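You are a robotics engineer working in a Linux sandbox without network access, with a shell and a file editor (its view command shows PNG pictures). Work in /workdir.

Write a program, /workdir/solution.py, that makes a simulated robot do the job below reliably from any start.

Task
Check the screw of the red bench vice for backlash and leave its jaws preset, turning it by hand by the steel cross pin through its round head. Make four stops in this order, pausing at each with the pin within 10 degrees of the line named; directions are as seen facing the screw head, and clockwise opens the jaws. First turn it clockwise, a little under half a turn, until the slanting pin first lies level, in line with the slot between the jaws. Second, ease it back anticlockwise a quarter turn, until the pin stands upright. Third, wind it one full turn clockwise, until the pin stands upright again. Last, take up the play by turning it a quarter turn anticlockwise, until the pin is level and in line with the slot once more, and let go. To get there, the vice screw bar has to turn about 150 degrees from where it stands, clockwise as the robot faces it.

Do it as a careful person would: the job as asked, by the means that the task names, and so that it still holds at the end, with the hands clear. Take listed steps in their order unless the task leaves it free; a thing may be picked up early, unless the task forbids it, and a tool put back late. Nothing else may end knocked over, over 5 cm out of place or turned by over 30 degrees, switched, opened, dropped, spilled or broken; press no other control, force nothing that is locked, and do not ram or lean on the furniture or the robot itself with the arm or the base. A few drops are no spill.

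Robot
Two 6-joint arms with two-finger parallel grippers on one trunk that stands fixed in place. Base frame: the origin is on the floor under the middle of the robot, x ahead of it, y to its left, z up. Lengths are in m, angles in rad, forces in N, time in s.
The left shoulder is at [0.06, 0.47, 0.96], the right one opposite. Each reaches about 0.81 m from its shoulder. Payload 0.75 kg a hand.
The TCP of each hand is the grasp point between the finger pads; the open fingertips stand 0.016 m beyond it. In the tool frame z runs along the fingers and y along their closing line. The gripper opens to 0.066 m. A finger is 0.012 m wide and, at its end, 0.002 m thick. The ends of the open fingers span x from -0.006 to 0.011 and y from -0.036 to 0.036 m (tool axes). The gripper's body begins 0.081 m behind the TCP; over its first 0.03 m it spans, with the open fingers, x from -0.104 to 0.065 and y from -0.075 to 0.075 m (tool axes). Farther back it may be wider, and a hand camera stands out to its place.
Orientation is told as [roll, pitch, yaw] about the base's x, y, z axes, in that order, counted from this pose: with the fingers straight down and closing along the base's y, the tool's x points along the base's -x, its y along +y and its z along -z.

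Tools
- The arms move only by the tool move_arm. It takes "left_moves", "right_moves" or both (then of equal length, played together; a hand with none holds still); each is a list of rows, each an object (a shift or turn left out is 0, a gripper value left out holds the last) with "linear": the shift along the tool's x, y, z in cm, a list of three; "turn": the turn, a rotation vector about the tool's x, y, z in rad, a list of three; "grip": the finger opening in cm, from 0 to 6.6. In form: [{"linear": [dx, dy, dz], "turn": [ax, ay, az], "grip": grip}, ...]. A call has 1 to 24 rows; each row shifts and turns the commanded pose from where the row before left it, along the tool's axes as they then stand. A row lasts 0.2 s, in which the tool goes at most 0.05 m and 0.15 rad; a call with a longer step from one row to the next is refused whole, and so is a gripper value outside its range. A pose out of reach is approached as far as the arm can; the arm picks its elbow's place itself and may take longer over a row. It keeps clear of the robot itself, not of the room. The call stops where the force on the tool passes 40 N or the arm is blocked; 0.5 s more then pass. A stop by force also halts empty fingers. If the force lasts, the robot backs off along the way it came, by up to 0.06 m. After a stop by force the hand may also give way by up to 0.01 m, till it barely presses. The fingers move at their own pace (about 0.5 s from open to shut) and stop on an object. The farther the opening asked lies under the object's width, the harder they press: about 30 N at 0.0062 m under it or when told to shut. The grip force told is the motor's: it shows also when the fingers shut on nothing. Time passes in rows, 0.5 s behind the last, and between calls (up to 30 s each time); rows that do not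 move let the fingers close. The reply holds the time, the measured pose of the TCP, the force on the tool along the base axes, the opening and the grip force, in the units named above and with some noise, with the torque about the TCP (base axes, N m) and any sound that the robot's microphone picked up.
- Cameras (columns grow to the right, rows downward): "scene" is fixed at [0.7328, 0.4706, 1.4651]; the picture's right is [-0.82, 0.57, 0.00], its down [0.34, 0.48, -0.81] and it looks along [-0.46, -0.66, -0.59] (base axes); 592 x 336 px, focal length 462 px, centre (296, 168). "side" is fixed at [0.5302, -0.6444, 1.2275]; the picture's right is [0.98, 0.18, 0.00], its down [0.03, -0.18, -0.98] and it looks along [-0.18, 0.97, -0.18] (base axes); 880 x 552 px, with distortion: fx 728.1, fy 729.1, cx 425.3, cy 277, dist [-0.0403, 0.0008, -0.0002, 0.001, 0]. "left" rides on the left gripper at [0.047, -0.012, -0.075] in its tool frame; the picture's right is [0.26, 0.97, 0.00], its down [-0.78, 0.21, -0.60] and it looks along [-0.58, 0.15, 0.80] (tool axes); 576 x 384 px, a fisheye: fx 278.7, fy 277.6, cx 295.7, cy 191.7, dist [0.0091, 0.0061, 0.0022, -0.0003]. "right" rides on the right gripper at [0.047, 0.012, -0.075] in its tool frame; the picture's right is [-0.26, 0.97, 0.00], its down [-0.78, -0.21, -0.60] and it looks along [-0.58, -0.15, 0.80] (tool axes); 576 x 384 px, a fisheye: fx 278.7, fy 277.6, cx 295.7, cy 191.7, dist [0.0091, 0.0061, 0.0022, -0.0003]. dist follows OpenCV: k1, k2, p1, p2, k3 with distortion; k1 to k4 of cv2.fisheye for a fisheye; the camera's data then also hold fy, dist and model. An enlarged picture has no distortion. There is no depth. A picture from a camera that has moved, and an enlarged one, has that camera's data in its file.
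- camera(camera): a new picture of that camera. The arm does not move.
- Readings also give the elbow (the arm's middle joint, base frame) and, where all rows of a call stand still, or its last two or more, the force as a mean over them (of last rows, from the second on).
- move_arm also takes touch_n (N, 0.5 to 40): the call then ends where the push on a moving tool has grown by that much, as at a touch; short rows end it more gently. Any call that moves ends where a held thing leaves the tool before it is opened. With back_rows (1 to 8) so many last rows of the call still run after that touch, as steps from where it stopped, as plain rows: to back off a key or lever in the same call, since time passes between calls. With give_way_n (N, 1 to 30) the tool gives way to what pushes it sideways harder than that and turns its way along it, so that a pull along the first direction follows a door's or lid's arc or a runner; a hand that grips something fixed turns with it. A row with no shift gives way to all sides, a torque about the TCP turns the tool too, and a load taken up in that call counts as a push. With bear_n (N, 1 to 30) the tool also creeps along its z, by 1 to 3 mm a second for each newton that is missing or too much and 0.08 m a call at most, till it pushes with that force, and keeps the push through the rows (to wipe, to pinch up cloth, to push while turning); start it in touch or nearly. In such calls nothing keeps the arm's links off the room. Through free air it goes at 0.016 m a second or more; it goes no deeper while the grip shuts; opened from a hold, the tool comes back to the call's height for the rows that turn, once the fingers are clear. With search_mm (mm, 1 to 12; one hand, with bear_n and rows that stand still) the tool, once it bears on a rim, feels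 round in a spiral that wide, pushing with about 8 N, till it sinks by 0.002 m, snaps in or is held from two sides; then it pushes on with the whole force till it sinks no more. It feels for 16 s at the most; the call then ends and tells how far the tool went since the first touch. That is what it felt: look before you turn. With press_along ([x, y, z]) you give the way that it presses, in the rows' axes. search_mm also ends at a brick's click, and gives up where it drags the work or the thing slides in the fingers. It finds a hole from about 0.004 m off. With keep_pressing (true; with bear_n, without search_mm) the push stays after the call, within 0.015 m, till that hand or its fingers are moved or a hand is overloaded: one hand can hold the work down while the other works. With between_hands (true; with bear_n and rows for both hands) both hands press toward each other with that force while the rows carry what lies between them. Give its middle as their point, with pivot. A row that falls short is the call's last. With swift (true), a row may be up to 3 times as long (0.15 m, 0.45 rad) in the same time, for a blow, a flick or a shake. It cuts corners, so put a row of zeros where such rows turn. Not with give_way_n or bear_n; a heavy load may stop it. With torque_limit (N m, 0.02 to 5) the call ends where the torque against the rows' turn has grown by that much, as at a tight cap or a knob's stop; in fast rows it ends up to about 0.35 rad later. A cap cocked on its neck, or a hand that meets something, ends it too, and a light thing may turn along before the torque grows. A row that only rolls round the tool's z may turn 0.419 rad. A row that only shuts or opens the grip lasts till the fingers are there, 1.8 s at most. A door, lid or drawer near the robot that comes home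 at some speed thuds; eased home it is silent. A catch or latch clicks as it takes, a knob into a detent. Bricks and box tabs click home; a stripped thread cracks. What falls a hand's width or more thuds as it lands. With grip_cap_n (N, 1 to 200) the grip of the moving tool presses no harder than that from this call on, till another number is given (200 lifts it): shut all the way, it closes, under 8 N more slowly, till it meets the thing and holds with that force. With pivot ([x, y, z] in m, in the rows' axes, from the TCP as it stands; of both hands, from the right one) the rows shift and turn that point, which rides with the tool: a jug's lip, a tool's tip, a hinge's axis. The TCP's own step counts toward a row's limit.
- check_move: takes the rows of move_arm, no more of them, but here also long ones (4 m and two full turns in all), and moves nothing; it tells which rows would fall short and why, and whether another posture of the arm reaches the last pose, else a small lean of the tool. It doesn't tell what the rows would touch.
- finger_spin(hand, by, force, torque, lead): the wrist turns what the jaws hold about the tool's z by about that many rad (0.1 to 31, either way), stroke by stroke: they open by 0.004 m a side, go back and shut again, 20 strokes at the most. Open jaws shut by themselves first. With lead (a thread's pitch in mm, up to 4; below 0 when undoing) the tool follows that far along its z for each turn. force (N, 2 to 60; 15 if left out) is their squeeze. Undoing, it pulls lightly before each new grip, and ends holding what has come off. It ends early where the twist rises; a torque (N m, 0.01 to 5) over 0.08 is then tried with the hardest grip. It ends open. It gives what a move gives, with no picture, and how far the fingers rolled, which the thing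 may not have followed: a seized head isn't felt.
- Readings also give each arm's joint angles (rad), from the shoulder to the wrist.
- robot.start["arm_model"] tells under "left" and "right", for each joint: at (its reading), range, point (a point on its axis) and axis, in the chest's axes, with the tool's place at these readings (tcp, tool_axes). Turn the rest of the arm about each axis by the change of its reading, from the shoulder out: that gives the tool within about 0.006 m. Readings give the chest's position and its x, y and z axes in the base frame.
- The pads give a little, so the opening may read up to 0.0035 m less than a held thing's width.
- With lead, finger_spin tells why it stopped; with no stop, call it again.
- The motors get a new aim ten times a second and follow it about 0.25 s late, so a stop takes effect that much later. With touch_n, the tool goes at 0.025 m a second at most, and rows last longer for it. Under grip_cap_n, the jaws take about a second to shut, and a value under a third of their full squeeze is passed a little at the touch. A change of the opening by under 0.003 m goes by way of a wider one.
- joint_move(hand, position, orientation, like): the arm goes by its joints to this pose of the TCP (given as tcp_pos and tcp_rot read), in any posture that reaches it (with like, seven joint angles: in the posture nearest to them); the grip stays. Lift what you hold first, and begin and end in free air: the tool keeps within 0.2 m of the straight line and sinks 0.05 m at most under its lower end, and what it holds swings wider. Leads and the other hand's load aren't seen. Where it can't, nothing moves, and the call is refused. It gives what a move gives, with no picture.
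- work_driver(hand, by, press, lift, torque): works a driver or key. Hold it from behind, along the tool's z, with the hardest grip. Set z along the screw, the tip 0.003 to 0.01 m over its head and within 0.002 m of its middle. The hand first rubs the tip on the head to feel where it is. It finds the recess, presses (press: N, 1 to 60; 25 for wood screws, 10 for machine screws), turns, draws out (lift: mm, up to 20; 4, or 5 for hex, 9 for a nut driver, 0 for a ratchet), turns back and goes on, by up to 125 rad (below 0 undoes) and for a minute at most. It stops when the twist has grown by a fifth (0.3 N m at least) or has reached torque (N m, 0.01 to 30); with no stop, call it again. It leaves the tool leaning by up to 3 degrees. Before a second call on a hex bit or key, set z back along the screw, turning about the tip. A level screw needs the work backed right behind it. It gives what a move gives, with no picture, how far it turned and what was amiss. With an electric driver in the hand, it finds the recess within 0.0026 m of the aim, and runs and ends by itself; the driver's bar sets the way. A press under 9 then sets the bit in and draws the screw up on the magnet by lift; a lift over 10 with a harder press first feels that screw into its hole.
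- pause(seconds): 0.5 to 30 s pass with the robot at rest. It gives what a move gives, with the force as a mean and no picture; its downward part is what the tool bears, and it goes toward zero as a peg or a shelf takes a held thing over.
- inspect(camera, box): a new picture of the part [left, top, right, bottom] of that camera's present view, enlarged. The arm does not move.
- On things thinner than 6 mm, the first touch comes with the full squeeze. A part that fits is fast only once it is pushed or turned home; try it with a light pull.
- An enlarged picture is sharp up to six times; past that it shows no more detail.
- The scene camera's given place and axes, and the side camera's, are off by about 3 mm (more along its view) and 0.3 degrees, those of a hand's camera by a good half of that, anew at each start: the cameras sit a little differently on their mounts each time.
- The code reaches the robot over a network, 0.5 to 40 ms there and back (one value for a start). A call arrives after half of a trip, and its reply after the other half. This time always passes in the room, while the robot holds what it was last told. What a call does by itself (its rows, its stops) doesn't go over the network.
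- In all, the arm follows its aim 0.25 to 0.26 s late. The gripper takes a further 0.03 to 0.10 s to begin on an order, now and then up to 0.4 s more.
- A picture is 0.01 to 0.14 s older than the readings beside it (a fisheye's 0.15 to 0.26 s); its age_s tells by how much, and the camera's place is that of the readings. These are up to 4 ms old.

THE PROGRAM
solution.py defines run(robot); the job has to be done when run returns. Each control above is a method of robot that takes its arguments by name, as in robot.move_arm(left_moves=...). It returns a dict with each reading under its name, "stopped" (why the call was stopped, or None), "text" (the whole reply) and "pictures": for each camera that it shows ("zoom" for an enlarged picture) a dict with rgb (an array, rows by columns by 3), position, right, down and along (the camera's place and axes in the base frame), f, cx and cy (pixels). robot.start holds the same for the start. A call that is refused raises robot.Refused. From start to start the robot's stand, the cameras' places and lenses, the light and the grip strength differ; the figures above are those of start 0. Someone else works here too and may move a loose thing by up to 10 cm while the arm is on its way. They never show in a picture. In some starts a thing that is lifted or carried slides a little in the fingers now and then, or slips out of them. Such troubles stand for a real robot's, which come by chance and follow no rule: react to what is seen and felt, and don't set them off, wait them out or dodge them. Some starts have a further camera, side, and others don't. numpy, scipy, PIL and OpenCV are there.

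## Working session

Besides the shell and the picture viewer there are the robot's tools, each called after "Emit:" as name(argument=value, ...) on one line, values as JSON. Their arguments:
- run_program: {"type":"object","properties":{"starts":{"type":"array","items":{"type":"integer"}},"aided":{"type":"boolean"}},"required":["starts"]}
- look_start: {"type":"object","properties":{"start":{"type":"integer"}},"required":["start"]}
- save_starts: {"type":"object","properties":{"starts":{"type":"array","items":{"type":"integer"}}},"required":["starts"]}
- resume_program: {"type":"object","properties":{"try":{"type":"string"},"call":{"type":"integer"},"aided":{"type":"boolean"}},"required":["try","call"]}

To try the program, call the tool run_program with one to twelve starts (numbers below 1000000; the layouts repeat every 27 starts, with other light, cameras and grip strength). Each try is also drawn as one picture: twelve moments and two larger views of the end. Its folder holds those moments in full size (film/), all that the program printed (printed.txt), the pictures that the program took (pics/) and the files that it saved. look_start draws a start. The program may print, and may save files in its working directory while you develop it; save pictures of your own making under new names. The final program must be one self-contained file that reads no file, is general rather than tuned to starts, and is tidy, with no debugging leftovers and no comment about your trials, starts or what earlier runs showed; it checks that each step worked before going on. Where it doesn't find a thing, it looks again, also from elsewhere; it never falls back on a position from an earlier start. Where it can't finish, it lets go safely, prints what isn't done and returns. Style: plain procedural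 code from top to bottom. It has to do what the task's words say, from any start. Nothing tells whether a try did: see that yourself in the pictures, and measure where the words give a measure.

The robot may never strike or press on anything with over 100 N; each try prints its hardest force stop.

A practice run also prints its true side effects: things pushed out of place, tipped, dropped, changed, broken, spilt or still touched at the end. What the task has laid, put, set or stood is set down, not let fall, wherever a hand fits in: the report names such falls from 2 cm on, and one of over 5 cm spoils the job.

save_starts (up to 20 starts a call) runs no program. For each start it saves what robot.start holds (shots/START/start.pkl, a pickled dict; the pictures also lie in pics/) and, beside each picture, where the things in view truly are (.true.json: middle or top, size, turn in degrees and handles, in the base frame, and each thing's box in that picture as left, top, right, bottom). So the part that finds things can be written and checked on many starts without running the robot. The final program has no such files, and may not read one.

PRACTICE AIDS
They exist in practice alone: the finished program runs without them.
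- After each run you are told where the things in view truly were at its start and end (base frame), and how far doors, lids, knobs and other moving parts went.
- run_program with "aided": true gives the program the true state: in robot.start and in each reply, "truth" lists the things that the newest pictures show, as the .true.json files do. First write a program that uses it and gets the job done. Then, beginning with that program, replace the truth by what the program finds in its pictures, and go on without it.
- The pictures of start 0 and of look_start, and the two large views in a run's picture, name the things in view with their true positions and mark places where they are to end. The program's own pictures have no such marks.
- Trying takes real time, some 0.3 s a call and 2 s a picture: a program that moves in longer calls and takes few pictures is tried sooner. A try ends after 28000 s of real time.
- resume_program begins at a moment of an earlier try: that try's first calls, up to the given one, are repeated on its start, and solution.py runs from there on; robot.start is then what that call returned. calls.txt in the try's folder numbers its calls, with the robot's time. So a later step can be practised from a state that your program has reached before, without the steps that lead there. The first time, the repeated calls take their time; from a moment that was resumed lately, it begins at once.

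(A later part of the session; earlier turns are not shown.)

View /workdir/my/m_scene.png

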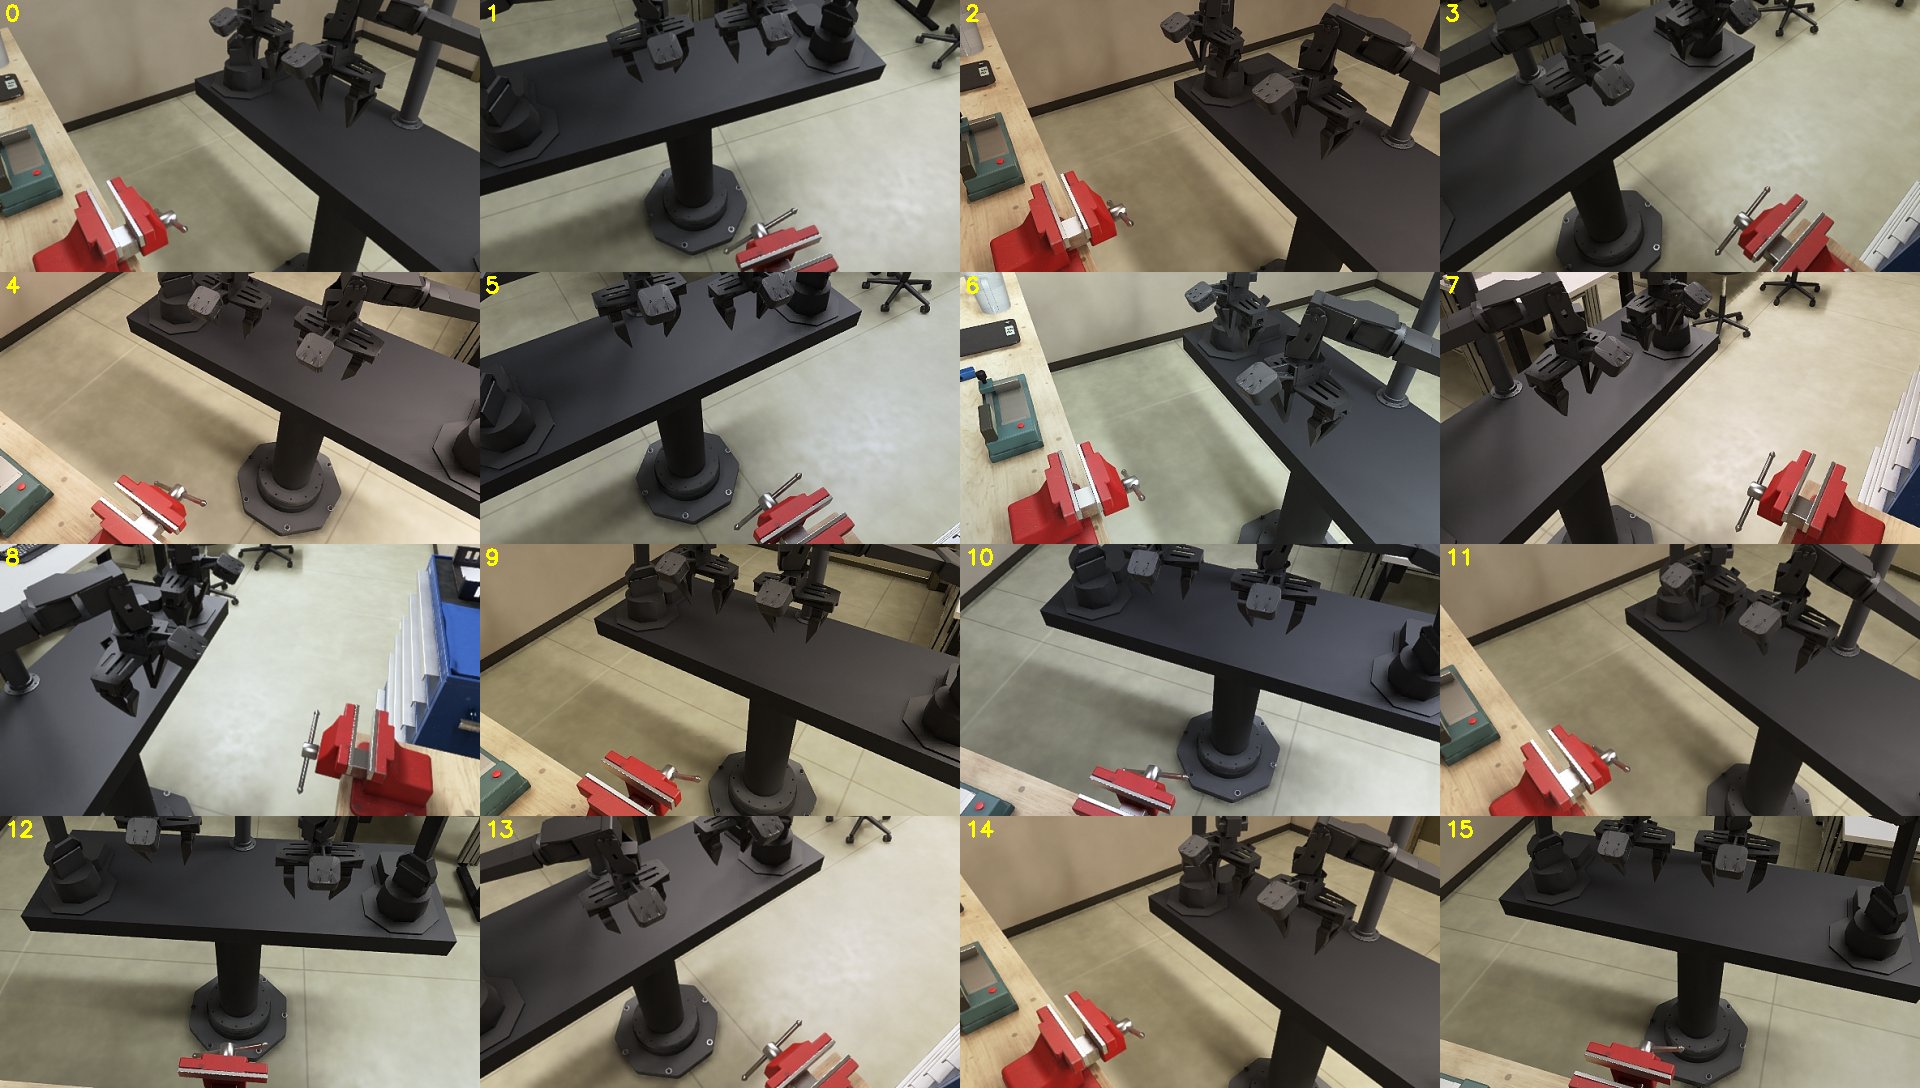

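View /workdir/my/m_left.png

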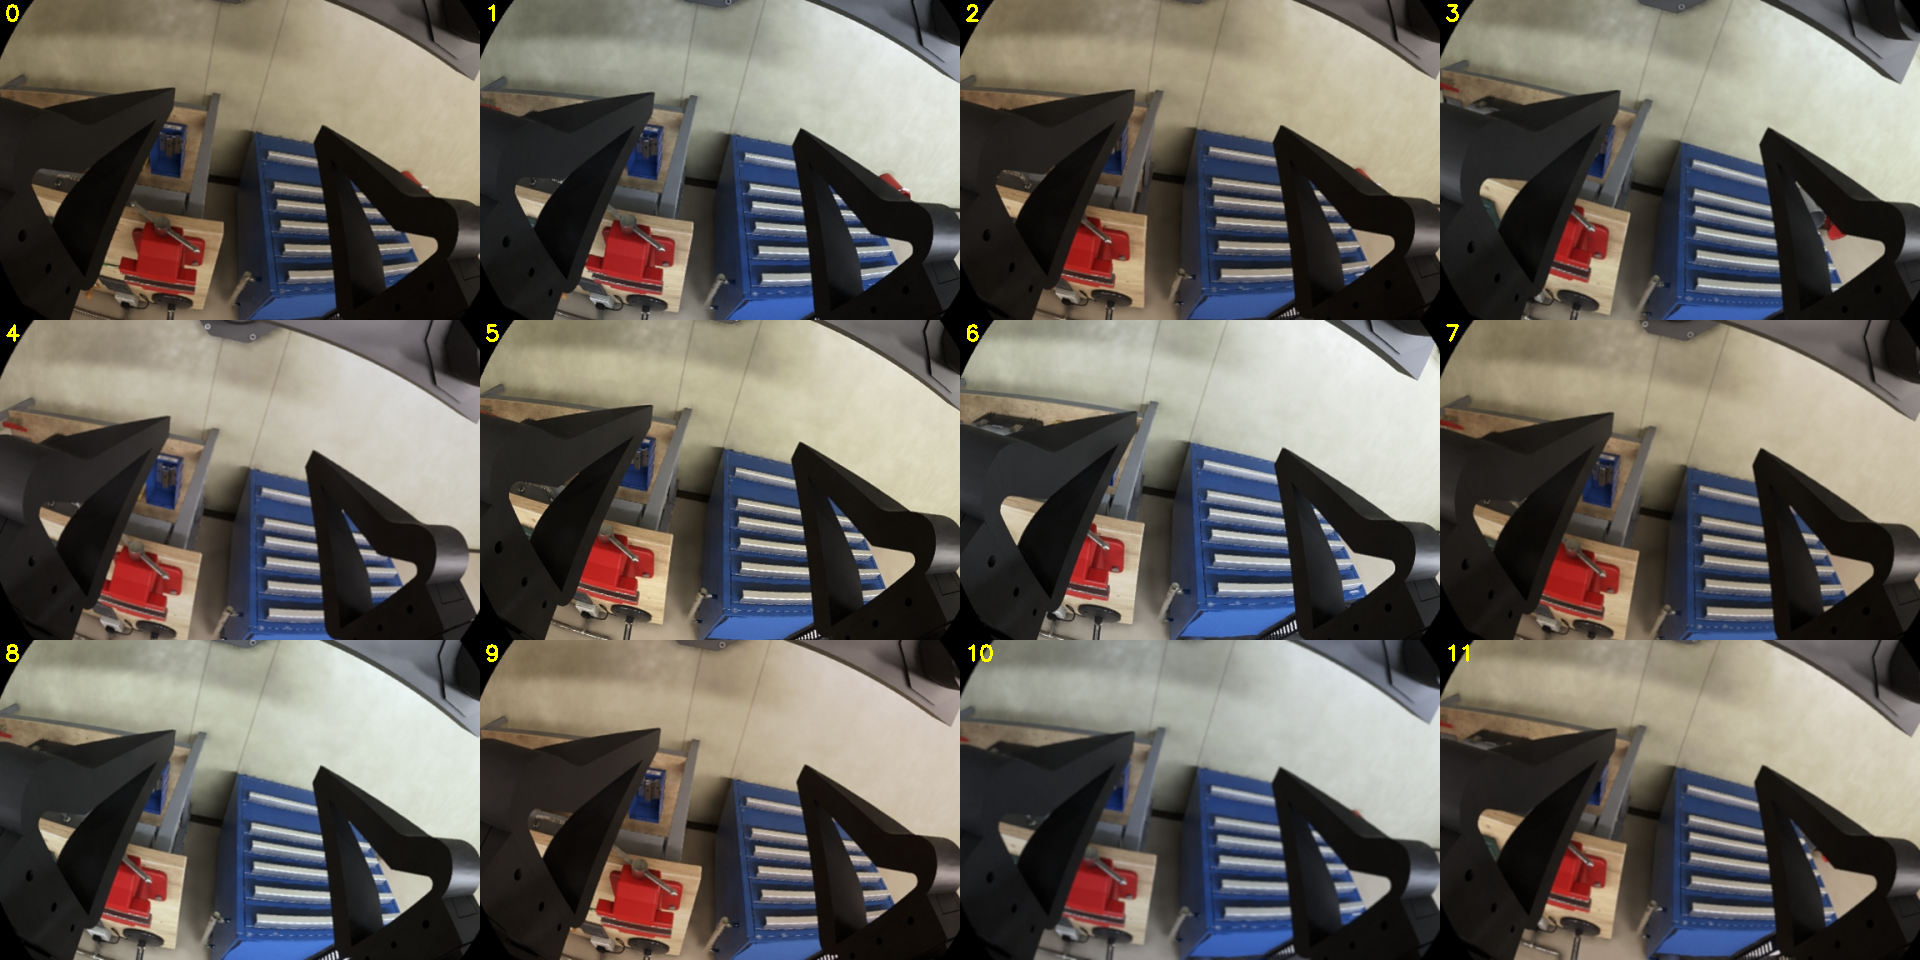

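```bash
cd /workdir; cat > kin.py <<'E'
import numpy as np, pickle
from scipy.spatial.transform import Rotation as Rot
from scipy.optimize import least_squares
DOWN=np.diag([-1.,1.,-1.])
def rot_of(rpy): return Rot.from_euler('xyz',rpy).as_matrix()@DOWN
def rpy_of(R): return Rot.from_matrix(R@DOWN).as_euler('xyz')
def fk(m,q,chest=np.array([0,0,0.96]),full=False):
    R=np.eye(3); t=np.zeros(3); pts=[]
    for a,p,q0,qq in zip(m['axis'],m['point'],m['at'],q):
        a=np.array(a);p=np.array(p)
        pts.append(R@p+t+chest)
        if not a.any(): continue
        Ri=Rot.from_rotvec(a/np.linalg.norm(a)*(qq-q0)).as_matrix()
        t=R@(p-Ri@p)+t; R=R@Ri
    if full: return pts
    return R@np.array(m['tcp'])+t+chest, R@np.array(m['tool_axes']).T
def ik(m,p,R,q0,free6=True):
    idx=[0,1,3,4,5,6]
    lo=np.array([m['range'][i][0] for i in idx]);hi=np.array([m['range'][i][1] for i in idx])
    if free6: lo[-1]=-20;hi[-1]=20
    def f(x):
        q=np.zeros(7);q[idx]=x
        pp,RR=fk(m,q)
        return np.r_[pp-p,0.2*Rot.from_matrix(RR@R.T).as_rotvec()]
    r=least_squares(f,np.clip(np.array(q0)[idx],lo+1e-4,hi-1e-4),bounds=(lo,hi))
    q=np.zeros(7);q[idx]=r.x
    return q,np.linalg.norm(r.fun)
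def facing(roll,yaw=0,pitch=0):
    # tool z along +x; roll 0: camera above the fingers (tool x up)
    R=np.array([[0,0,1.],[0,-1.,0],[1.,0,0]]).T
    return Rot.from_euler('xyz',[0,pitch,yaw]).as_matrix()@Rot.from_rotvec([roll,0,0]).as_matrix()@R
if __name__=='__main__':
    np.set_printoptions(precision=3,suppress=True,linewidth=200)
    d=pickle.load(open('shots/0/start.pkl','rb'))
    for h in ('left','right'):
        m=d['arm_model'][h]
        print(rot_of(d[h+'_tcp_rot']).T, np.array(m['tool_axes']))
    for h,y in (('left',0.03),('left',-0.02),('right',-0.02),('right',-0.07)):
        m=d['arm_model'][h]
        print(h,y)
        for seed in ([1,-.3,0,1,1.2,1,0],[1,-.3,0,1,-1.2,1,0],):
          q=np.array(seed,float)
          for a in range(0,360,45):
            r=0.05
            p=np.array([0.57,y+r*np.cos(np.radians(a)),0.946+r*np.sin(np.radians(a))])
            q,e=ik(m,p,facing(0),q)
            print(a,np.degrees(q),round(e,4),fk(m,q,full=True)[3])
E
python3 kin.py
```

```text
[[-1.    -0.     0.007]
 [ 0.     1.     0.012]
 [-0.007  0.012 -1.   ]] [[-1.     0.001  0.007]
 [ 0.001  1.     0.012]
 [-0.007  0.012 -1.   ]]
[[-1.     0.002  0.005]
 [ 0.002  1.    -0.011]
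 [-0.005 -0.011 -1.   ]] [[-1.     0.001  0.005]
 [ 0.001  1.    -0.01 ]
 [-0.005 -0.01  -1.   ]]
left 0.03
0 [ 51.501  46.133   0.     80.518  64.568 -60.068 133.526] 0.0 [0.22  0.268 1.125]
45 [ 52.526  44.109   0.     76.493  68.643 -58.447 126.671] 0.0 [0.213 0.27  1.134]
90 [ 54.816  48.166   0.     65.376  74.228 -58.135 118.041] 0.0 [0.212 0.255 1.116]
135 [ 56.873  56.454   0.     51.988  78.289 -58.79  111.692] 0.0 [0.215 0.233 1.076]
180 [ 57.663  63.542   0.     44.81   78.681 -59.507 111.415] 0.0 [0.218 0.221 1.04 ]
225 [ 56.873  64.056   0.     51.024  74.495 -60.354 119.175] 0.0 [0.222 0.222 1.038]
270 [ 54.816  59.315   0.     64.281  68.653 -61.345 129.078] 0.0 [0.226 0.234 1.062]
315 [ 52.526  52.377   0.     75.805  64.612 -61.46  134.71 ] 0.0 [0.227 0.253 1.096]
0 [  51.483   46.123    0.      80.526 -115.438   60.064  -46.476] 0.0 [0.22  0.269 1.125]
45 [  52.508   44.098    0.      76.504 -111.363   58.443  -53.329] 0.0 [0.213 0.27  1.134]
90 [  54.799   48.155    0.      65.394 -105.777   58.131  -61.954] 0.0 [0.212 0.255 1.116]
135 [  56.856   56.439    0.      52.015 -101.718   58.787  -68.296] 0.0 [0.215 0.233 1.076]
180 [  57.648   63.524    0.      44.843 -101.328   59.505  -68.57 ] 0.0 [0.218 0.221 1.04 ]
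225 [  56.857   64.041    0.      51.05  -105.513   60.353  -60.814] 0.0 [0.222 0.222 1.038]
270 [  54.799   59.302    0.      64.298 -111.354   61.343  -50.919] 0.0 [0.226 0.234 1.062]
315 [  52.508   52.366    0.      75.815 -115.395   61.456  -45.291] 0.0 [0.227 0.253 1.096]
left -0.02
0 [ 54.816  53.276   0.     65.795  71.051 -59.785 124.2  ] 0.0 [0.219 0.244 1.092]
45 [ 55.694  52.181   0.     60.497  75.217 -58.686 116.811] 0.0 [0.214 0.244 1.097]
90 [ 57.663  58.912   0.     44.19   81.783 -58.616 105.383] 0.0 [0.214 0.227 1.064]
135 [ 59.229  70.      0.     24.695  87.158 -58.113  95.443] 0.0067 [0.215 0.21  1.007]
180 [ 59.514  70.      0.     30.609  83.765 -56.458 102.243] 0.0199 [0.213 0.21  1.007]
225 [ 58.917  70.      0.     37.167  79.864 -57.325 109.814] 0.017 [0.216 0.211 1.007]
270 [ 57.663  69.584   0.     42.533  76.549 -60.315 115.665] 0.0 [0.222 0.215 1.009]
315 [ 55.694  59.937   0.     59.669  71.332 -60.683 124.499] 0.0 [0.223 0.231 1.059]
0 [  54.799   53.264    0.      65.811 -108.956   59.783  -55.796] 0.0 [0.219 0.244 1.092]
45 [  55.678   52.168    0.      60.517 -104.789   58.683  -63.182] 0.0 [0.214 0.244 1.097]
90 [ 57.648  58.894   0.     44.226 -98.225  58.613 -74.6  ] 0.0 [0.214 0.227 1.064]
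135 [ 59.215  70.      0.     24.701 -92.84   58.116 -84.556] 0.0066 [0.215 0.21  1.007]
180 [ 59.5    70.      0.     30.613 -96.234  56.462 -77.757] 0.0198 [0.213 0.21  1.007]
225 [  58.903   70.       0.      37.17  -100.136   57.329  -70.187] 0.017 [0.216 0.211 1.007]
270 [  57.648   69.565    0.      42.568 -103.461   60.314  -64.319] 0.0 [0.222 0.215 1.009]
315 [  55.678   59.924    0.      59.689 -108.675   60.681  -55.495] 0.0 [0.223 0.231 1.059]
right -0.02
0 [ 58.169  66.566   0.     38.647  80.69  -59.425 107.737] 0.0 [ 0.218 -0.216  1.025]
45 [ 57.401  58.904   0.     47.087  79.95  -58.826 108.776] 0.0 [ 0.215 -0.228  1.064]
90 [ 55.405  49.978   0.     61.815  75.582 -58.207 115.894] 0.0 [ 0.212 -0.249  1.107]
135 [ 53.184  45.569   0.     73.592  69.911 -58.477 124.861] 0.0 [ 0.213 -0.265  1.128]
180 [ 52.192  47.435   0.     77.806  65.836 -59.99  131.786] 0.0 [ 0.22  -0.264  1.119]
225 [ 53.185  53.721   0.     72.887  65.902 -61.283 132.84 ] 0.0 [ 0.226 -0.248  1.09 ]
270 [ 55.405  60.991   0.     60.665  70.053 -61.131 126.815] 0.0 [ 0.225 -0.23   1.053]
315 [ 57.401  66.456   0.     46.01   76.213 -60.165 116.13 ] 0.0 [ 0.221 -0.218  1.025]
0 [ 58.18   66.602   0.     38.592 -99.296  59.43  -72.284] 0.0 [ 0.218 -0.216  1.025]
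45 [  57.412   58.932    0.      47.05  -100.041   58.833  -71.234] 0.0 [ 0.215 -0.228  1.064]
90 [  55.416   49.999    0.      61.795 -104.414   58.216  -64.104] 0.0 [ 0.212 -0.249  1.107]
135 [  53.195   45.587    0.      73.582 -110.088   58.487  -55.13 ] 0.0 [ 0.213 -0.265  1.127]
180 [  52.202   47.453    0.      77.799 -114.163   60.     -48.203] 0.0 [ 0.22  -0.264  1.119]
225 [  53.194   53.74     0.      72.877 -114.096   61.292  -47.151] 0.0 [ 0.226 -0.248  1.089]
270 [  55.415   61.013    0.      60.645 -109.942   61.137  -53.183] 0.0 [ 0.225 -0.23   1.053]
315 [  57.412   66.485    0.      45.972 -103.777   60.17   -63.88 ] 0.0 [ 0.221 -0.218  1.025]
right -0.07
0 [ 55.405  54.996   0.     62.253  72.423 -59.712 122.016] 0.0 [ 0.219 -0.24   1.083]
45 [ 54.514  48.803   0.     67.19   72.596 -58.575 120.9  ] 0.0 [ 0.214 -0.254  1.113]
90 [ 52.191  41.967   0.     77.436  69.096 -57.75  125.485] 0.0 [ 0.21  -0.277  1.143]
135 [ 49.598  38.938   0.     86.655  63.602 -58.229 133.208] 0.0 [ 0.212 -0.291  1.156]
180 [ 48.436  41.517   0.     90.087  59.472 -60.297 139.861] 0.0 [ 0.222 -0.288  1.145]
225 [ 49.598  47.693   0.     86.011  59.504 -62.1   141.43 ] 0.0 [ 0.23  -0.271  1.118]
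270 [ 52.192  53.715   0.     76.47   63.364 -62.112 136.889] 0.0 [ 0.23  -0.251  1.09 ]
315 [ 54.514  56.737   0.     66.436  68.644 -60.962 128.739] 0.0 [ 0.225 -0.239  1.075]
0 [  55.415   55.017    0.      62.234 -107.573   59.72   -57.981] 0.0 [ 0.219 -0.24   1.083]
45 [  54.525   48.822    0.      67.176 -107.401   58.584  -59.095] 0.0 [ 0.214 -0.254  1.113]
90 [  52.202   41.985    0.      77.428 -110.904   57.761  -54.505] 0.0 [ 0.21  -0.276  1.143]
135 [  49.608   38.954    0.      86.653 -116.399   58.241  -46.777] 0.0 [ 0.212 -0.291  1.156]
180 [  48.445   41.534    0.      90.087 -120.528   60.31   -40.124] 0.0 [ 0.222 -0.288  1.145]
225 [  49.607   47.711    0.      86.009 -120.496   62.111  -38.556] 0.0 [ 0.23  -0.27   1.118]
270 [  52.201   53.733    0.      76.462 -116.634   62.121  -43.101] 0.0 [ 0.23  -0.251  1.089]
315 [  54.524   56.757    0.      66.421 -111.353   60.969  -51.255] 0.0 [ 0.225 -0.239  1.075]
```

```bash
cd /workdir; cat > solution.py <<'E'
import numpy as np, pickle
from scipy.spatial.transform import Rotation as Rot
DOWN=np.diag([-1.,1.,-1.])
def rot_of(rpy): return Rot.from_euler('xyz',rpy).as_matrix()@DOWN
def rpy_of(R): return Rot.from_matrix(R@DOWN).as_euler('xyz')
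def facing(roll,yaw=0,pitch=0):
    R=np.array([[0,0,1.],[0,-1.,0],[1.,0,0]]).T
    return Rot.from_euler('xyz',[0,pitch,yaw]).as_matrix()@Rot.from_rotvec([roll,0,0]).as_matrix()@R
LOG=[]
def rec(tag,r):
    LOG.append((tag,r)); print('---',tag); print(r['text']); print(list(r.keys()), list(r.get('pictures',{})))
    return r
def run(robot):
    rec('zs',robot.inspect(camera='side',box=[560,330,780,540]))
    rec('zs2',robot.inspect(camera='scene',box=[120,210,250,330]))
    R=facing(0,0,0.3)
    r=rec('jm',robot.joint_move(hand='left',position=[0.46,0.03,1.0],orientation=list(rpy_of(R)),like=[0.9,0.5,0,1.4,-2.0,1.0,-0.8]))
    rec('c',robot.camera(camera='left'))
    rec('z',robot.inspect(camera='left',box=[190,100,400,300]))
    rec('m',robot.move_arm(left_moves=[{'linear':[0,0,0]}]*2))
    rec('m',robot.move_arm(left_moves=[{'linear':[0,0,0]}]*2))
    rec('m',robot.move_arm(left_moves=[{'linear':[0,0,1]}]*4))
    rec('m',robot.move_arm(left_moves=[{'linear':[0,0,-1]}]*4))
    rec('m',robot.move_arm(left_moves=[{'linear':[0,0,0],'grip':0}]))
    rec('c',robot.camera(camera='left'))
    rec('c',robot.camera(camera='side'))
    pickle.dump(LOG,open('log.pkl','wb'))
E
```

```text
(no output)
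```

Emit:
run_program(starts=[0], aided=true)

```text
start 0: the program ran to its end; ended at 8 s after 12 calls; force stops 0; side effects: none; picture: runs/003_start0/film.png
truly, at the start (base frame, m): vice screw bar middle [0.578, 0.03, 0.946], turned to 1470.0 degrees (shut 0.0, open 200.0); vice jaw middle [0.653, 0.03, 0.97], slid to 0.0245 (shut 0.0, open 0.08)
truly, at the end (base frame, m): vice screw bar middle [0.578, 0.03, 0.946], turned to 1470.0 degrees (shut 0.0, open 200.0); vice jaw middle [0.653, 0.03, 0.97], slid to 0.0245 (shut 0.0, open 0.08); gauge power button middle [0.743, -0.215, 0.964], slid to -0.0 (shut 0.0, open 0.002)
truly, parts that move: vice screw bar turns from 0 (shut) to 200 (open) degrees: 1470 at the start, 1470 to 1470 on the way, 1470 at the end; vice jaw slides from 0 (shut) to 80 (open) mm: 24.5 at the start, 24.5 to 24.5 on the way, 24.5 at the end; gauge power button slides from 0 (shut) to 2 (open) mm: -0 at the start, -0 to -0 on the way, -0 at the end
659
left_finger_force: 0.2
left_joint angles: [1.126, 0.62, 0.0, 1.412, -1.45, 1.049, -1.257]
left_elbow: [0.1555, 0.2656, 1.1706]
right_tcp_pos: [0.2707, -0.1035, 1.1071]
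right_tcp_rot: [-0.011, 0.005, -0.002]
right_wrist_force: [-2.4, -4.4, -3.6]
right_torque: [0.22, -0.07, 0.02]
right_finger_gap: 0.0657
right_finger_force: 0.0
right_joint angles: [1.049, 0.257, 0.0, 1.072, 0.0, 1.824, 1.049]
right_elbow: [0.1269, -0.3551, 1.2356]
left joints allow a turn about the tool's z of: [1.745, -4.189]
chest position: [0.0001, 0.0, 0.9602]
chest axes: [[1.0, 0.0, 0.0], [0.0, 1.0, 0.0], [0.0, 0.0, 1.0]]
['stopped', 'text', 'clock', 'left_tcp_pos', 'left_tcp_rot', 'left_wrist_force', 'left_torque', 'left_finger_gap', 'left_finger_force', 'left_joint angles', 'left_elbow', 'right_tcp_pos', 'right_tcp_rot', 'right_wrist_force', 'right_torque', 'right_finger_gap', 'right_finger_force', 'right_joint angles', 'right_elbow', "left joints allow a turn about the tool's z of", 'chest position', 'chest axes', 'truth', 'pictures'] []
--- m
clock: 8.2
left_tcp_pos: [0.4609, 0.029, 0.9728]
left_tcp_rot: [-0.124, 1.246, 3.023]
left_wrist_force: [8.9, -15.2, -4.6]
left_mean force: [9.04, -16.69, -4.44]
left_torque: [-0.08, 0.14, -0.22]
left_finger_gap: 0.0004
left_finger_force: 24.1
left_joint angles: [1.126, 0.62, 0.0, 1.414, -1.45, 1.051, -1.255]
left_elbow: [0.1555, 0.2656, 1.1706]
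right_tcp_pos: [0.2707, -0.1034, 1.1071]
right_tcp_rot: [-0.011, 0.005, 0.0]
right_wrist_force: [-1.6, -3.8, -3.2]
right_mean force: [-2.01, -4.2, -3.22]
right_torque: [0.21, -0.07, 0.03]
right_finger_gap: 0.0657
right_finger_force: 0.1
right_joint angles: [1.049, 0.257, 0.0, 1.072, 0.0, 1.826, 1.049]
right_elbow: [0.1269, -0.3551, 1.2356]
left joints allow a turn about the tool's z of: [1.745, -4.189]
chest position: [0.0001, 0.0, 0.9602]
chest axes: [[1.0, 0.0, 0.0], [0.0, 1.0, 0.0], [0.0, 0.0, 1.0]]
['stopped', 'text', 'clock', 'left_tcp_pos', 'left_tcp_rot', 'left_wrist_force', 'left_mean force', 'left_torque', 'left_finger_gap', 'left_finger_force', 'left_joint angles', 'left_elbow', 'right_tcp_pos', 'right_tcp_rot', 'right_wrist_force', 'right_mean force', 'right_torque', 'right_finger_gap', 'right_finger_force', 'right_joint angles', 'right_elbow', "left joints allow a turn about the tool's z of", 'chest position', 'chest axes', 'truth', 'pictures'] []
--- c
taken
['stopped', 'text', 'taken', 'truth', 'pictures'] ['left']
--- c
taken
['stopped', 'text', 'taken', 'truth', 'pictures'] ['side']
```

```bash
cd /workdir; ls -R runs/003_start0; cat runs/003_start0/calls.txt; grep -v "^right\|^chest\|^\[" runs/003_start0/printed.txt
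```

```text
runs/003_start0:
calls.txt
film
film.png
log.pkl
pics
printed.txt
solution.py

runs/003_start0/film:
00_0s.png
01_0s.png
02_0s.png
03_6s.png
04_6s.png
05_6s.png
06_6s.png
07_6s.png
08_6s.png
09_8s.png
10_8s.png
11_8s.png

runs/003_start0/pics:
000_left.json
000_left.png
000_right.json
000_right.png
000_scene.json
000_scene.png
000_side.json
000_side.png
001_zoom.json
001_zoom.png
002_zoom.json
002_zoom.png
004_left.json
004_left.png
005_zoom.json
005_zoom.png
012_left.json
012_left.png
013_side.json
013_side.png
1 0.0 s inspect
2 0.1 s inspect
3 2.5 s joint_move
4 2.5 s camera
5 2.5 s inspect
6 3.5 s move_arm
7 4.4 s move_arm
8 5.7 s move_arm
9 7.0 s move_arm
10 8.2 s move_arm
11 8.2 s camera
12 8.2 s camera
--- zs
2.57 times; it has an f, cx and cy of its own
--- zs2
2.80 times; it has an f, cx and cy of its own
--- jm
clock: 2.5
left_tcp_pos: [0.4612, 0.0314, 0.9953]
left_tcp_rot: [0.002, 1.262, -3.131]
left_wrist_force: [0.8, -2.9, 5.7]
left_torque: [0.06, 0.03, 0.36]
left_finger_gap: 0.0659
left_finger_force: 0.1
left_joint angles: [1.124, 0.579, 0.0, 1.412, -1.442, 1.056, -1.253]
left_elbow: [0.1541, 0.2777, 1.1777]
--- c
taken
--- z
2.48 times; it has an f, cx and cy of its own
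--- m
clock: 3.5
left_tcp_pos: [0.4612, 0.031, 0.9952]
left_tcp_rot: [-0.004, 1.264, -3.138]
left_wrist_force: [1.8, -2.2, 4.0]
left_mean force: [1.55, -4.04, 4.8]
left_torque: [0.0, 0.01, 0.4]
left_finger_gap: 0.0659
left_finger_force: 0.0
left_joint angles: [1.124, 0.579, 0.0, 1.412, -1.445, 1.054, -1.253]
left_elbow: [0.1541, 0.2777, 1.1777]
left joints allow a turn about the tool's z of: [1.745, -4.189]
--- m
clock: 4.4
left_tcp_pos: [0.4611, 0.031, 0.9948]
left_tcp_rot: [-0.007, 1.264, 3.142]
left_wrist_force: [0.6, -2.7, 4.7]
left_mean force: [1.27, -2.93, 4.38]
left_torque: [0.01, 0.02, 0.3]
left_finger_gap: 0.0659
left_finger_force: 0.1
left_joint angles: [1.124, 0.581, 0.0, 1.412, -1.445, 1.054, -1.253]
left_elbow: [0.1541, 0.2777, 1.1777]
left joints allow a turn about the tool's z of: [1.745, -4.189]
--- m
clock: 5.7
left_tcp_pos: [0.4948, 0.0318, 0.9776]
left_tcp_rot: [-0.044, 1.255, 3.103]
left_wrist_force: [-12.0, 16.8, 1.3]
left_torque: [0.0, 0.02, 0.37]
left_finger_gap: 0.0659
left_finger_force: 0.1
left_joint angles: [1.063, 0.653, 0.0, 1.34, -1.457, 0.997, -1.279]
left_elbow: [0.173, 0.268, 1.1655]
left joints allow a turn about the tool's z of: [1.745, -4.189]
--- m
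clock: 7.0
left_tcp_pos: [0.4614, 0.0287, 0.9732]
left_tcp_rot: [-0.124, 1.246, 3.021]
left_wrist_force: [10.2, -19.3, -4.7]
left_torque: [-0.02, 0.02, -0.35]
left_finger_gap: 0.0659
left_finger_force: 0.2
left_joint angles: [1.126, 0.62, 0.0, 1.412, -1.45, 1.049, -1.257]
left_elbow: [0.1555, 0.2656, 1.1706]
left joints allow a turn about the tool's z of: [1.745, -4.189]
--- m
clock: 8.2
left_tcp_pos: [0.4609, 0.029, 0.9728]
left_tcp_rot: [-0.124, 1.246, 3.023]
left_wrist_force: [8.9, -15.2, -4.6]
left_mean force: [9.04, -16.69, -4.44]
left_torque: [-0.08, 0.14, -0.22]
left_finger_gap: 0.0004
left_finger_force: 24.1
left_joint angles: [1.126, 0.62, 0.0, 1.414, -1.45, 1.051, -1.255]
left_elbow: [0.1555, 0.2656, 1.1706]
left joints allow a turn about the tool's z of: [1.745, -4.189]
--- c
taken
--- c
taken
```

View /workdir/runs/003_start0/film.png

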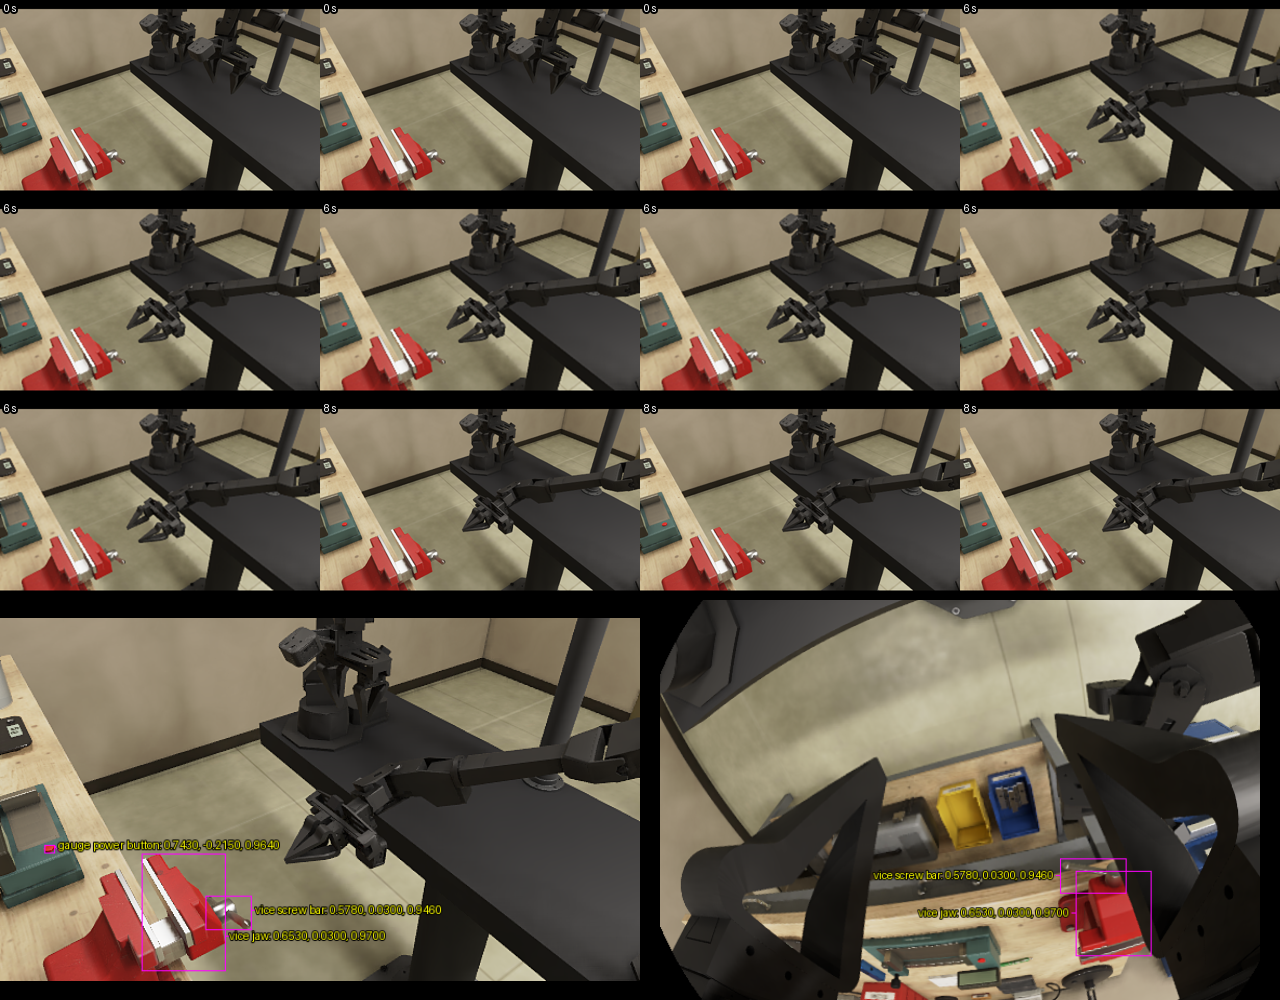

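View /workdir/runs/003_start0/pics/001_zoom.png

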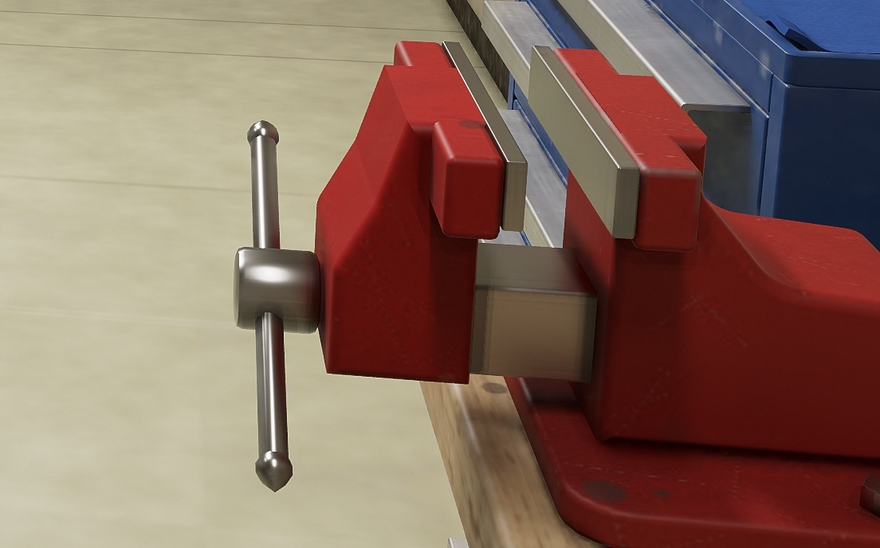

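View /workdir/runs/003_start0/pics/004_left.png

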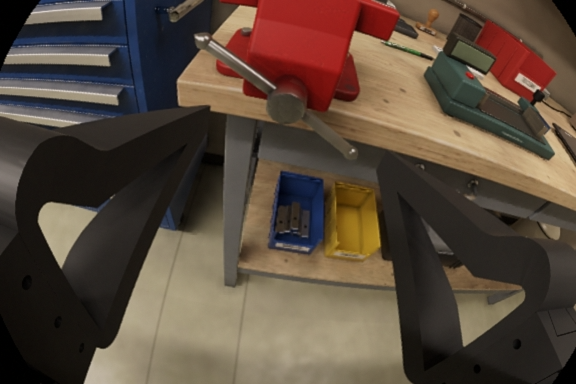

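View /workdir/runs/003_start0/pics/005_zoom.png

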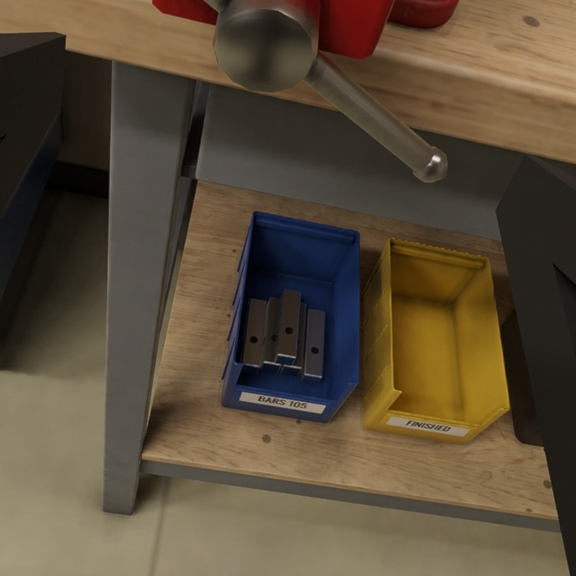

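View /workdir/runs/003_start0/pics/013_side.png

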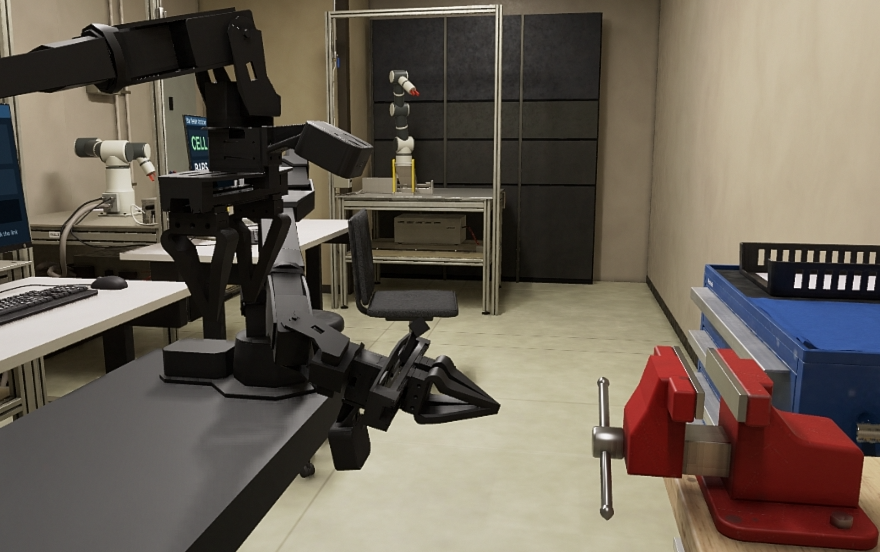

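View /workdir/runs/003_start0/pics/002_zoom.png

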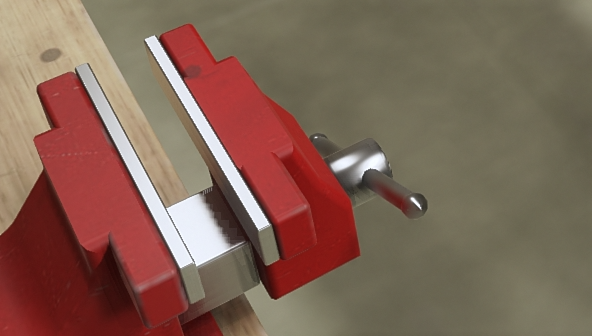

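```bash
cd /workdir; cat > geo.py <<'E'
import numpy as np, cv2
def project(cam,P):
    P=np.asarray(P,float)
    R=np.array([cam['right'],cam['down'],cam['along']],float)
    c=(P-np.asarray(cam['position']))@R.T
    fx=cam['f'];fy=cam.get('fy',fx)
    if cam.get('model')=='fisheye':
        r=np.hypot(c[...,0],c[...,1])+1e-12; t=np.arctan2(r,c[...,2]); k=cam['dist']
        s=t*(1+k[0]*t**2+k[1]*t**4+k[2]*t**6+k[3]*t**8)/r
        x,y=c[...,0]*s,c[...,1]*s
    else:
        x,y=c[...,0]/c[...,2],c[...,1]/c[...,2]
        if cam.get('model')=='radial':
            k1,k2,p1,p2,k3=cam['dist'];r2=x*x+y*y;s=1+k1*r2+k2*r2**2+k3*r2**3
            x,y=x*s+2*p1*x*y+p2*(r2+2*x*x),y*s+p1*(r2+2*y*y)+2*p2*x*y
    return np.stack([cam['cx']+fx*x,cam['cy']+fy*y],-1)
def rays(cam,uv):
    uv=np.asarray(uv,float)
    R=np.array([cam['right'],cam['down'],cam['along']],float)
    x=(uv[...,0]-cam['cx'])/cam['f'];y=(uv[...,1]-cam['cy'])/cam.get('fy',cam['f'])
    if cam.get('model')=='fisheye':
        td=np.hypot(x,y)+1e-12;t=td.copy();k=cam['dist']
        for _ in range(8): t=td/(1+k[0]*t**2+k[1]*t**4+k[2]*t**6+k[3]*t**8)
        c=np.stack([x/td*np.sin(t),y/td*np.sin(t),np.cos(t)],-1)
    else:
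        c=np.stack([x,y,np.ones_like(x)],-1);c/=np.linalg.norm(c,axis=-1,keepdims=True)
    return c@R
E
python3 - <<'E'
import pickle,numpy as np
from geo import *
np.set_printoptions(precision=4,suppress=True)
L=pickle.load(open('runs/003_start0/log.pkl','rb'))
c=L[0][1]['pictures']['zoom']; print({k:v for k,v in c.items() if k!='rgb'},c['rgb'].shape)
print({k:v for k,v in L[4][1]['pictures']['zoom'].items() if k!='rgb'})
print(L[0][1]['truth'])
u=np.array([0,np.cos(np.radians(30)),np.sin(np.radians(30))])
for r in (0.07,0.075,0.08,0.085):
    print(r,project(c,np.array([0.576,0.03,0.946])+r*u),project(c,np.array([0.576,0.03,0.946])-r*u))
print(project(c,[[0.576,0.03,0.946],[0.562,0.03,0.946],[0.594,0.03,0.946]]))
E
```

```text
{'position': array([ 0.5302, -0.6444,  1.2275]), 'right': array([0.983 , 0.1838, 0.    ]), 'down': array([ 0.0337, -0.1804, -0.983 ]), 'along': array([-0.1807,  0.9663, -0.1835]), 'f': 1869.8, 'cx': -194.9, 'cy': -136.1, 'age_s': 0.121} (548, 880, 3)
{'position': array([0.4036, 0.0439, 1.0637]), 'right': array([ 0.085 , -0.966 ,  0.2442]), 'down': array([-0.8015, -0.2117, -0.5592]), 'along': array([ 0.5919, -0.1482, -0.7923]), 'f': 690.6, 'cx': 290.0, 'cy': 262.9, 'age_s': 0.242}
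[{'name': 'vice screw bar', 'centre': [0.578, 0.03, 0.946], 'handles': [[0.576, 0.03, 0.946]], 'moves': 'turns', 'axis': [1.0, 0.0, 0.0], 'pivot': [0.594, 0.03, 0.946], 'now': 1470.0, 'shut_open': [0.0, 200.0]}, {'name': 'vice jaw', 'centre': [0.653, 0.03, 0.97], 'moves': 'slides', 'axis': [-1.0, 0.0, 0.0], 'now': 0.0245, 'shut_open': [0.0, 0.08]}]
0.07 [255.8249 142.3025] [264.1445 451.2154]
0.075 [255.5706 132.8572] [264.4919 464.1129]
0.08 [255.3187 123.5051] [264.8433 477.1615]
0.085 [255.0693 114.2449] [265.1989 490.3641]
[[259.6726 285.1686]
 [221.1364 282.3763]
 [309.6333 288.7888]]
```

View /workdir/runs/003_start0/pics/012_left.png

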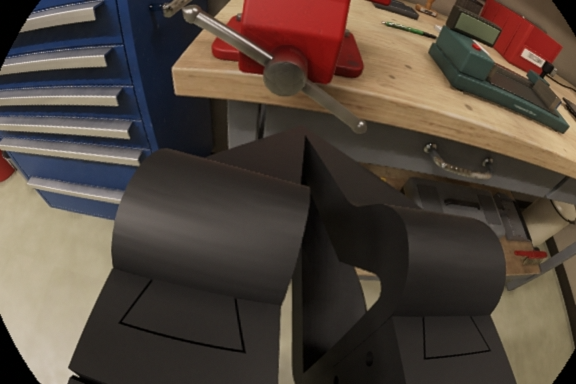

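```bash
cd /workdir; mkdir -p dev; cat > dev/lib.py <<'E'
import numpy as np, pickle, time
from scipy.spatial.transform import Rotation as Rot
np.set_printoptions(precision=4,suppress=True,linewidth=200)
DOWN=np.diag([-1.,1.,-1.])
def rot_of(rpy): return Rot.from_euler('xyz',rpy).as_matrix()@DOWN
def rpy_of(R): return Rot.from_matrix(R@DOWN).as_euler('xyz')
def facing(roll,yaw=0,pitch=0):
    R=np.array([[0,0,1.],[0,-1.,0],[1.,0,0]]).T
    return Rot.from_euler('xyz',[0,pitch,yaw]).as_matrix()@Rot.from_rotvec([roll,0,0]).as_matrix()@R
LOG=[]
class Arm:
    def __init__(s,robot,h):
        s.robot=robot;s.h=h;s.take(robot.start);s.p=s.mp.copy();s.R=s.mR.copy()
    def take(s,r):
        s.r=r;s.mp=np.array(r[s.h+'_tcp_pos']);s.mR=rot_of(r[s.h+'_tcp_rot']);s.q=np.array(r[s.h+'_joint angles'])
    def show(s,tag):
        r=s.r
        LOG.append(dict(tag=tag,r=r,p=s.p.copy(),R=s.R.copy(),h=s.h))
        print(tag,'t',r['clock'],'cmd',s.p,'err mm',np.round((s.mp-s.p)*1000,1),'rot',np.round(np.degrees(Rot.from_matrix(s.mR@s.R.T).as_rotvec()),1),'q',np.round(np.degrees(s.q),1),'F',r[s.h+'_wrist_force'],'T',r[s.h+'_torque'],'gap',r[s.h+'_finger_gap'],r[s.h+'_finger_force'],r['stopped'] or '')
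    def jump(s,p,R,like=None,tag='jump'):
        kw={} if like is None else dict(like=list(like))
        s.take(s.robot.joint_move(hand=s.h,position=list(map(float,p)),orientation=list(map(float,rpy_of(R))),**kw))
        s.p=np.array(p,float);s.R=R.copy();s.show(tag)
    def path(s,poses,grip=None,tag='path',**kw):
        rows=[]
        for p,R in poses:
            row=dict(linear=list(map(float,s.R.T@(p-s.p)*100)),turn=list(map(float,Rot.from_matrix(s.R.T@R).as_rotvec())))
            if grip is not None: row['grip']=grip
            rows.append(row);s.p=np.array(p,float);s.R=R.copy()
        s.take(s.robot.move_arm(**{s.h+'_moves':rows},**kw));s.show(tag)
    def go(s,p,R=None,step=0.015,turn=0.14,**kw):
        R=s.R if R is None else R
        p=np.array(p,float)
        v=Rot.from_matrix(s.R.T@R).as_rotvec()
        n=int(max(1,np.ceil(np.linalg.norm(p-s.p)/step),np.ceil(np.linalg.norm(v)/turn)))
        poses=[(s.p+(p-s.p)*k/n,s.R@Rot.from_rotvec(v*k/n).as_matrix()) for k in range(1,n+1)]
        for i in range(0,n,24): s.path(poses[i:i+24],**kw)
    def settle(s,p,R,n=4,tol=0.0015,tag='settle'):
        for i in range(n):
            e=p-s.mp; v=Rot.from_matrix(R@s.mR.T)
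            if np.linalg.norm(e)<tol and v.magnitude()<0.02: break
            s.go(s.p+e,v.as_matrix()@s.R,tag=tag)
    def pic(s,cam=None,tag='pic',box=None):
        cam=cam or s.h
        r=s.robot.camera(camera=cam) if box is None else s.robot.inspect(camera=cam,box=box)
        t=[x for x in r.get('truth',[]) if x['name']=='vice screw bar']
        LOG.append(dict(tag=tag,pic=list(r['pictures'].values())[0],cam=cam,truth=t[0] if t else None,r=s.r,p=s.p.copy(),R=s.R.copy(),h=s.h))
        if t: print('   truth',t[0]['now'],t[0]['handles'])
        return t[0] if t else None
def save(): pickle.dump(LOG,open('log.pkl','wb'))
def truth(r): return [x for x in r['truth'] if x['name']=='vice screw bar'][0]
E
cat > dev/e1.py <<'E'
def run(robot):
    T=truth(robot.start); c=np.array(T['handles'][0]); h='left' if c[1]>0 else 'right'
    A=Arm(robot,h)
    p0=c+[-0.08,0,0]
    A.jump(p0,facing(0),like=[0.9,0.5,0,1.4,-2.0,1.0,-0.8])
    for ax in range(3):
        for d in [4,4,4,4,-4,-4,-4,-4,-4,-4,-4,-4,4,4,4,4]:
            e=np.zeros(3);e[ax]=d/1000
            A.go(A.p+e,tag='ax%d'%ax)
    for d in [2,2,2,2,-2,-2,-2,-2,-2,-2]:
        A.go(A.p,Rot.from_rotvec([np.radians(d),0,0]).as_matrix()@A.R,tag='roll')
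    A.go(p0,facing(0))
    A.settle(p0,facing(0),n=6)
    A.pic()
    for a in [45,90,45,0,-45,-90,-135,-180,-225,-180,-90,0]:
        A.go(A.p,Rot.from_rotvec([np.radians(a-(A.last if hasattr(A,'last') else 0)),0,0]).as_matrix()@A.R,tag='roll%d'%a); A.last=a
        A.pic()
    save()
E
cat dev/lib.py dev/e1.py > solution.py
```

```text
(no output)
```

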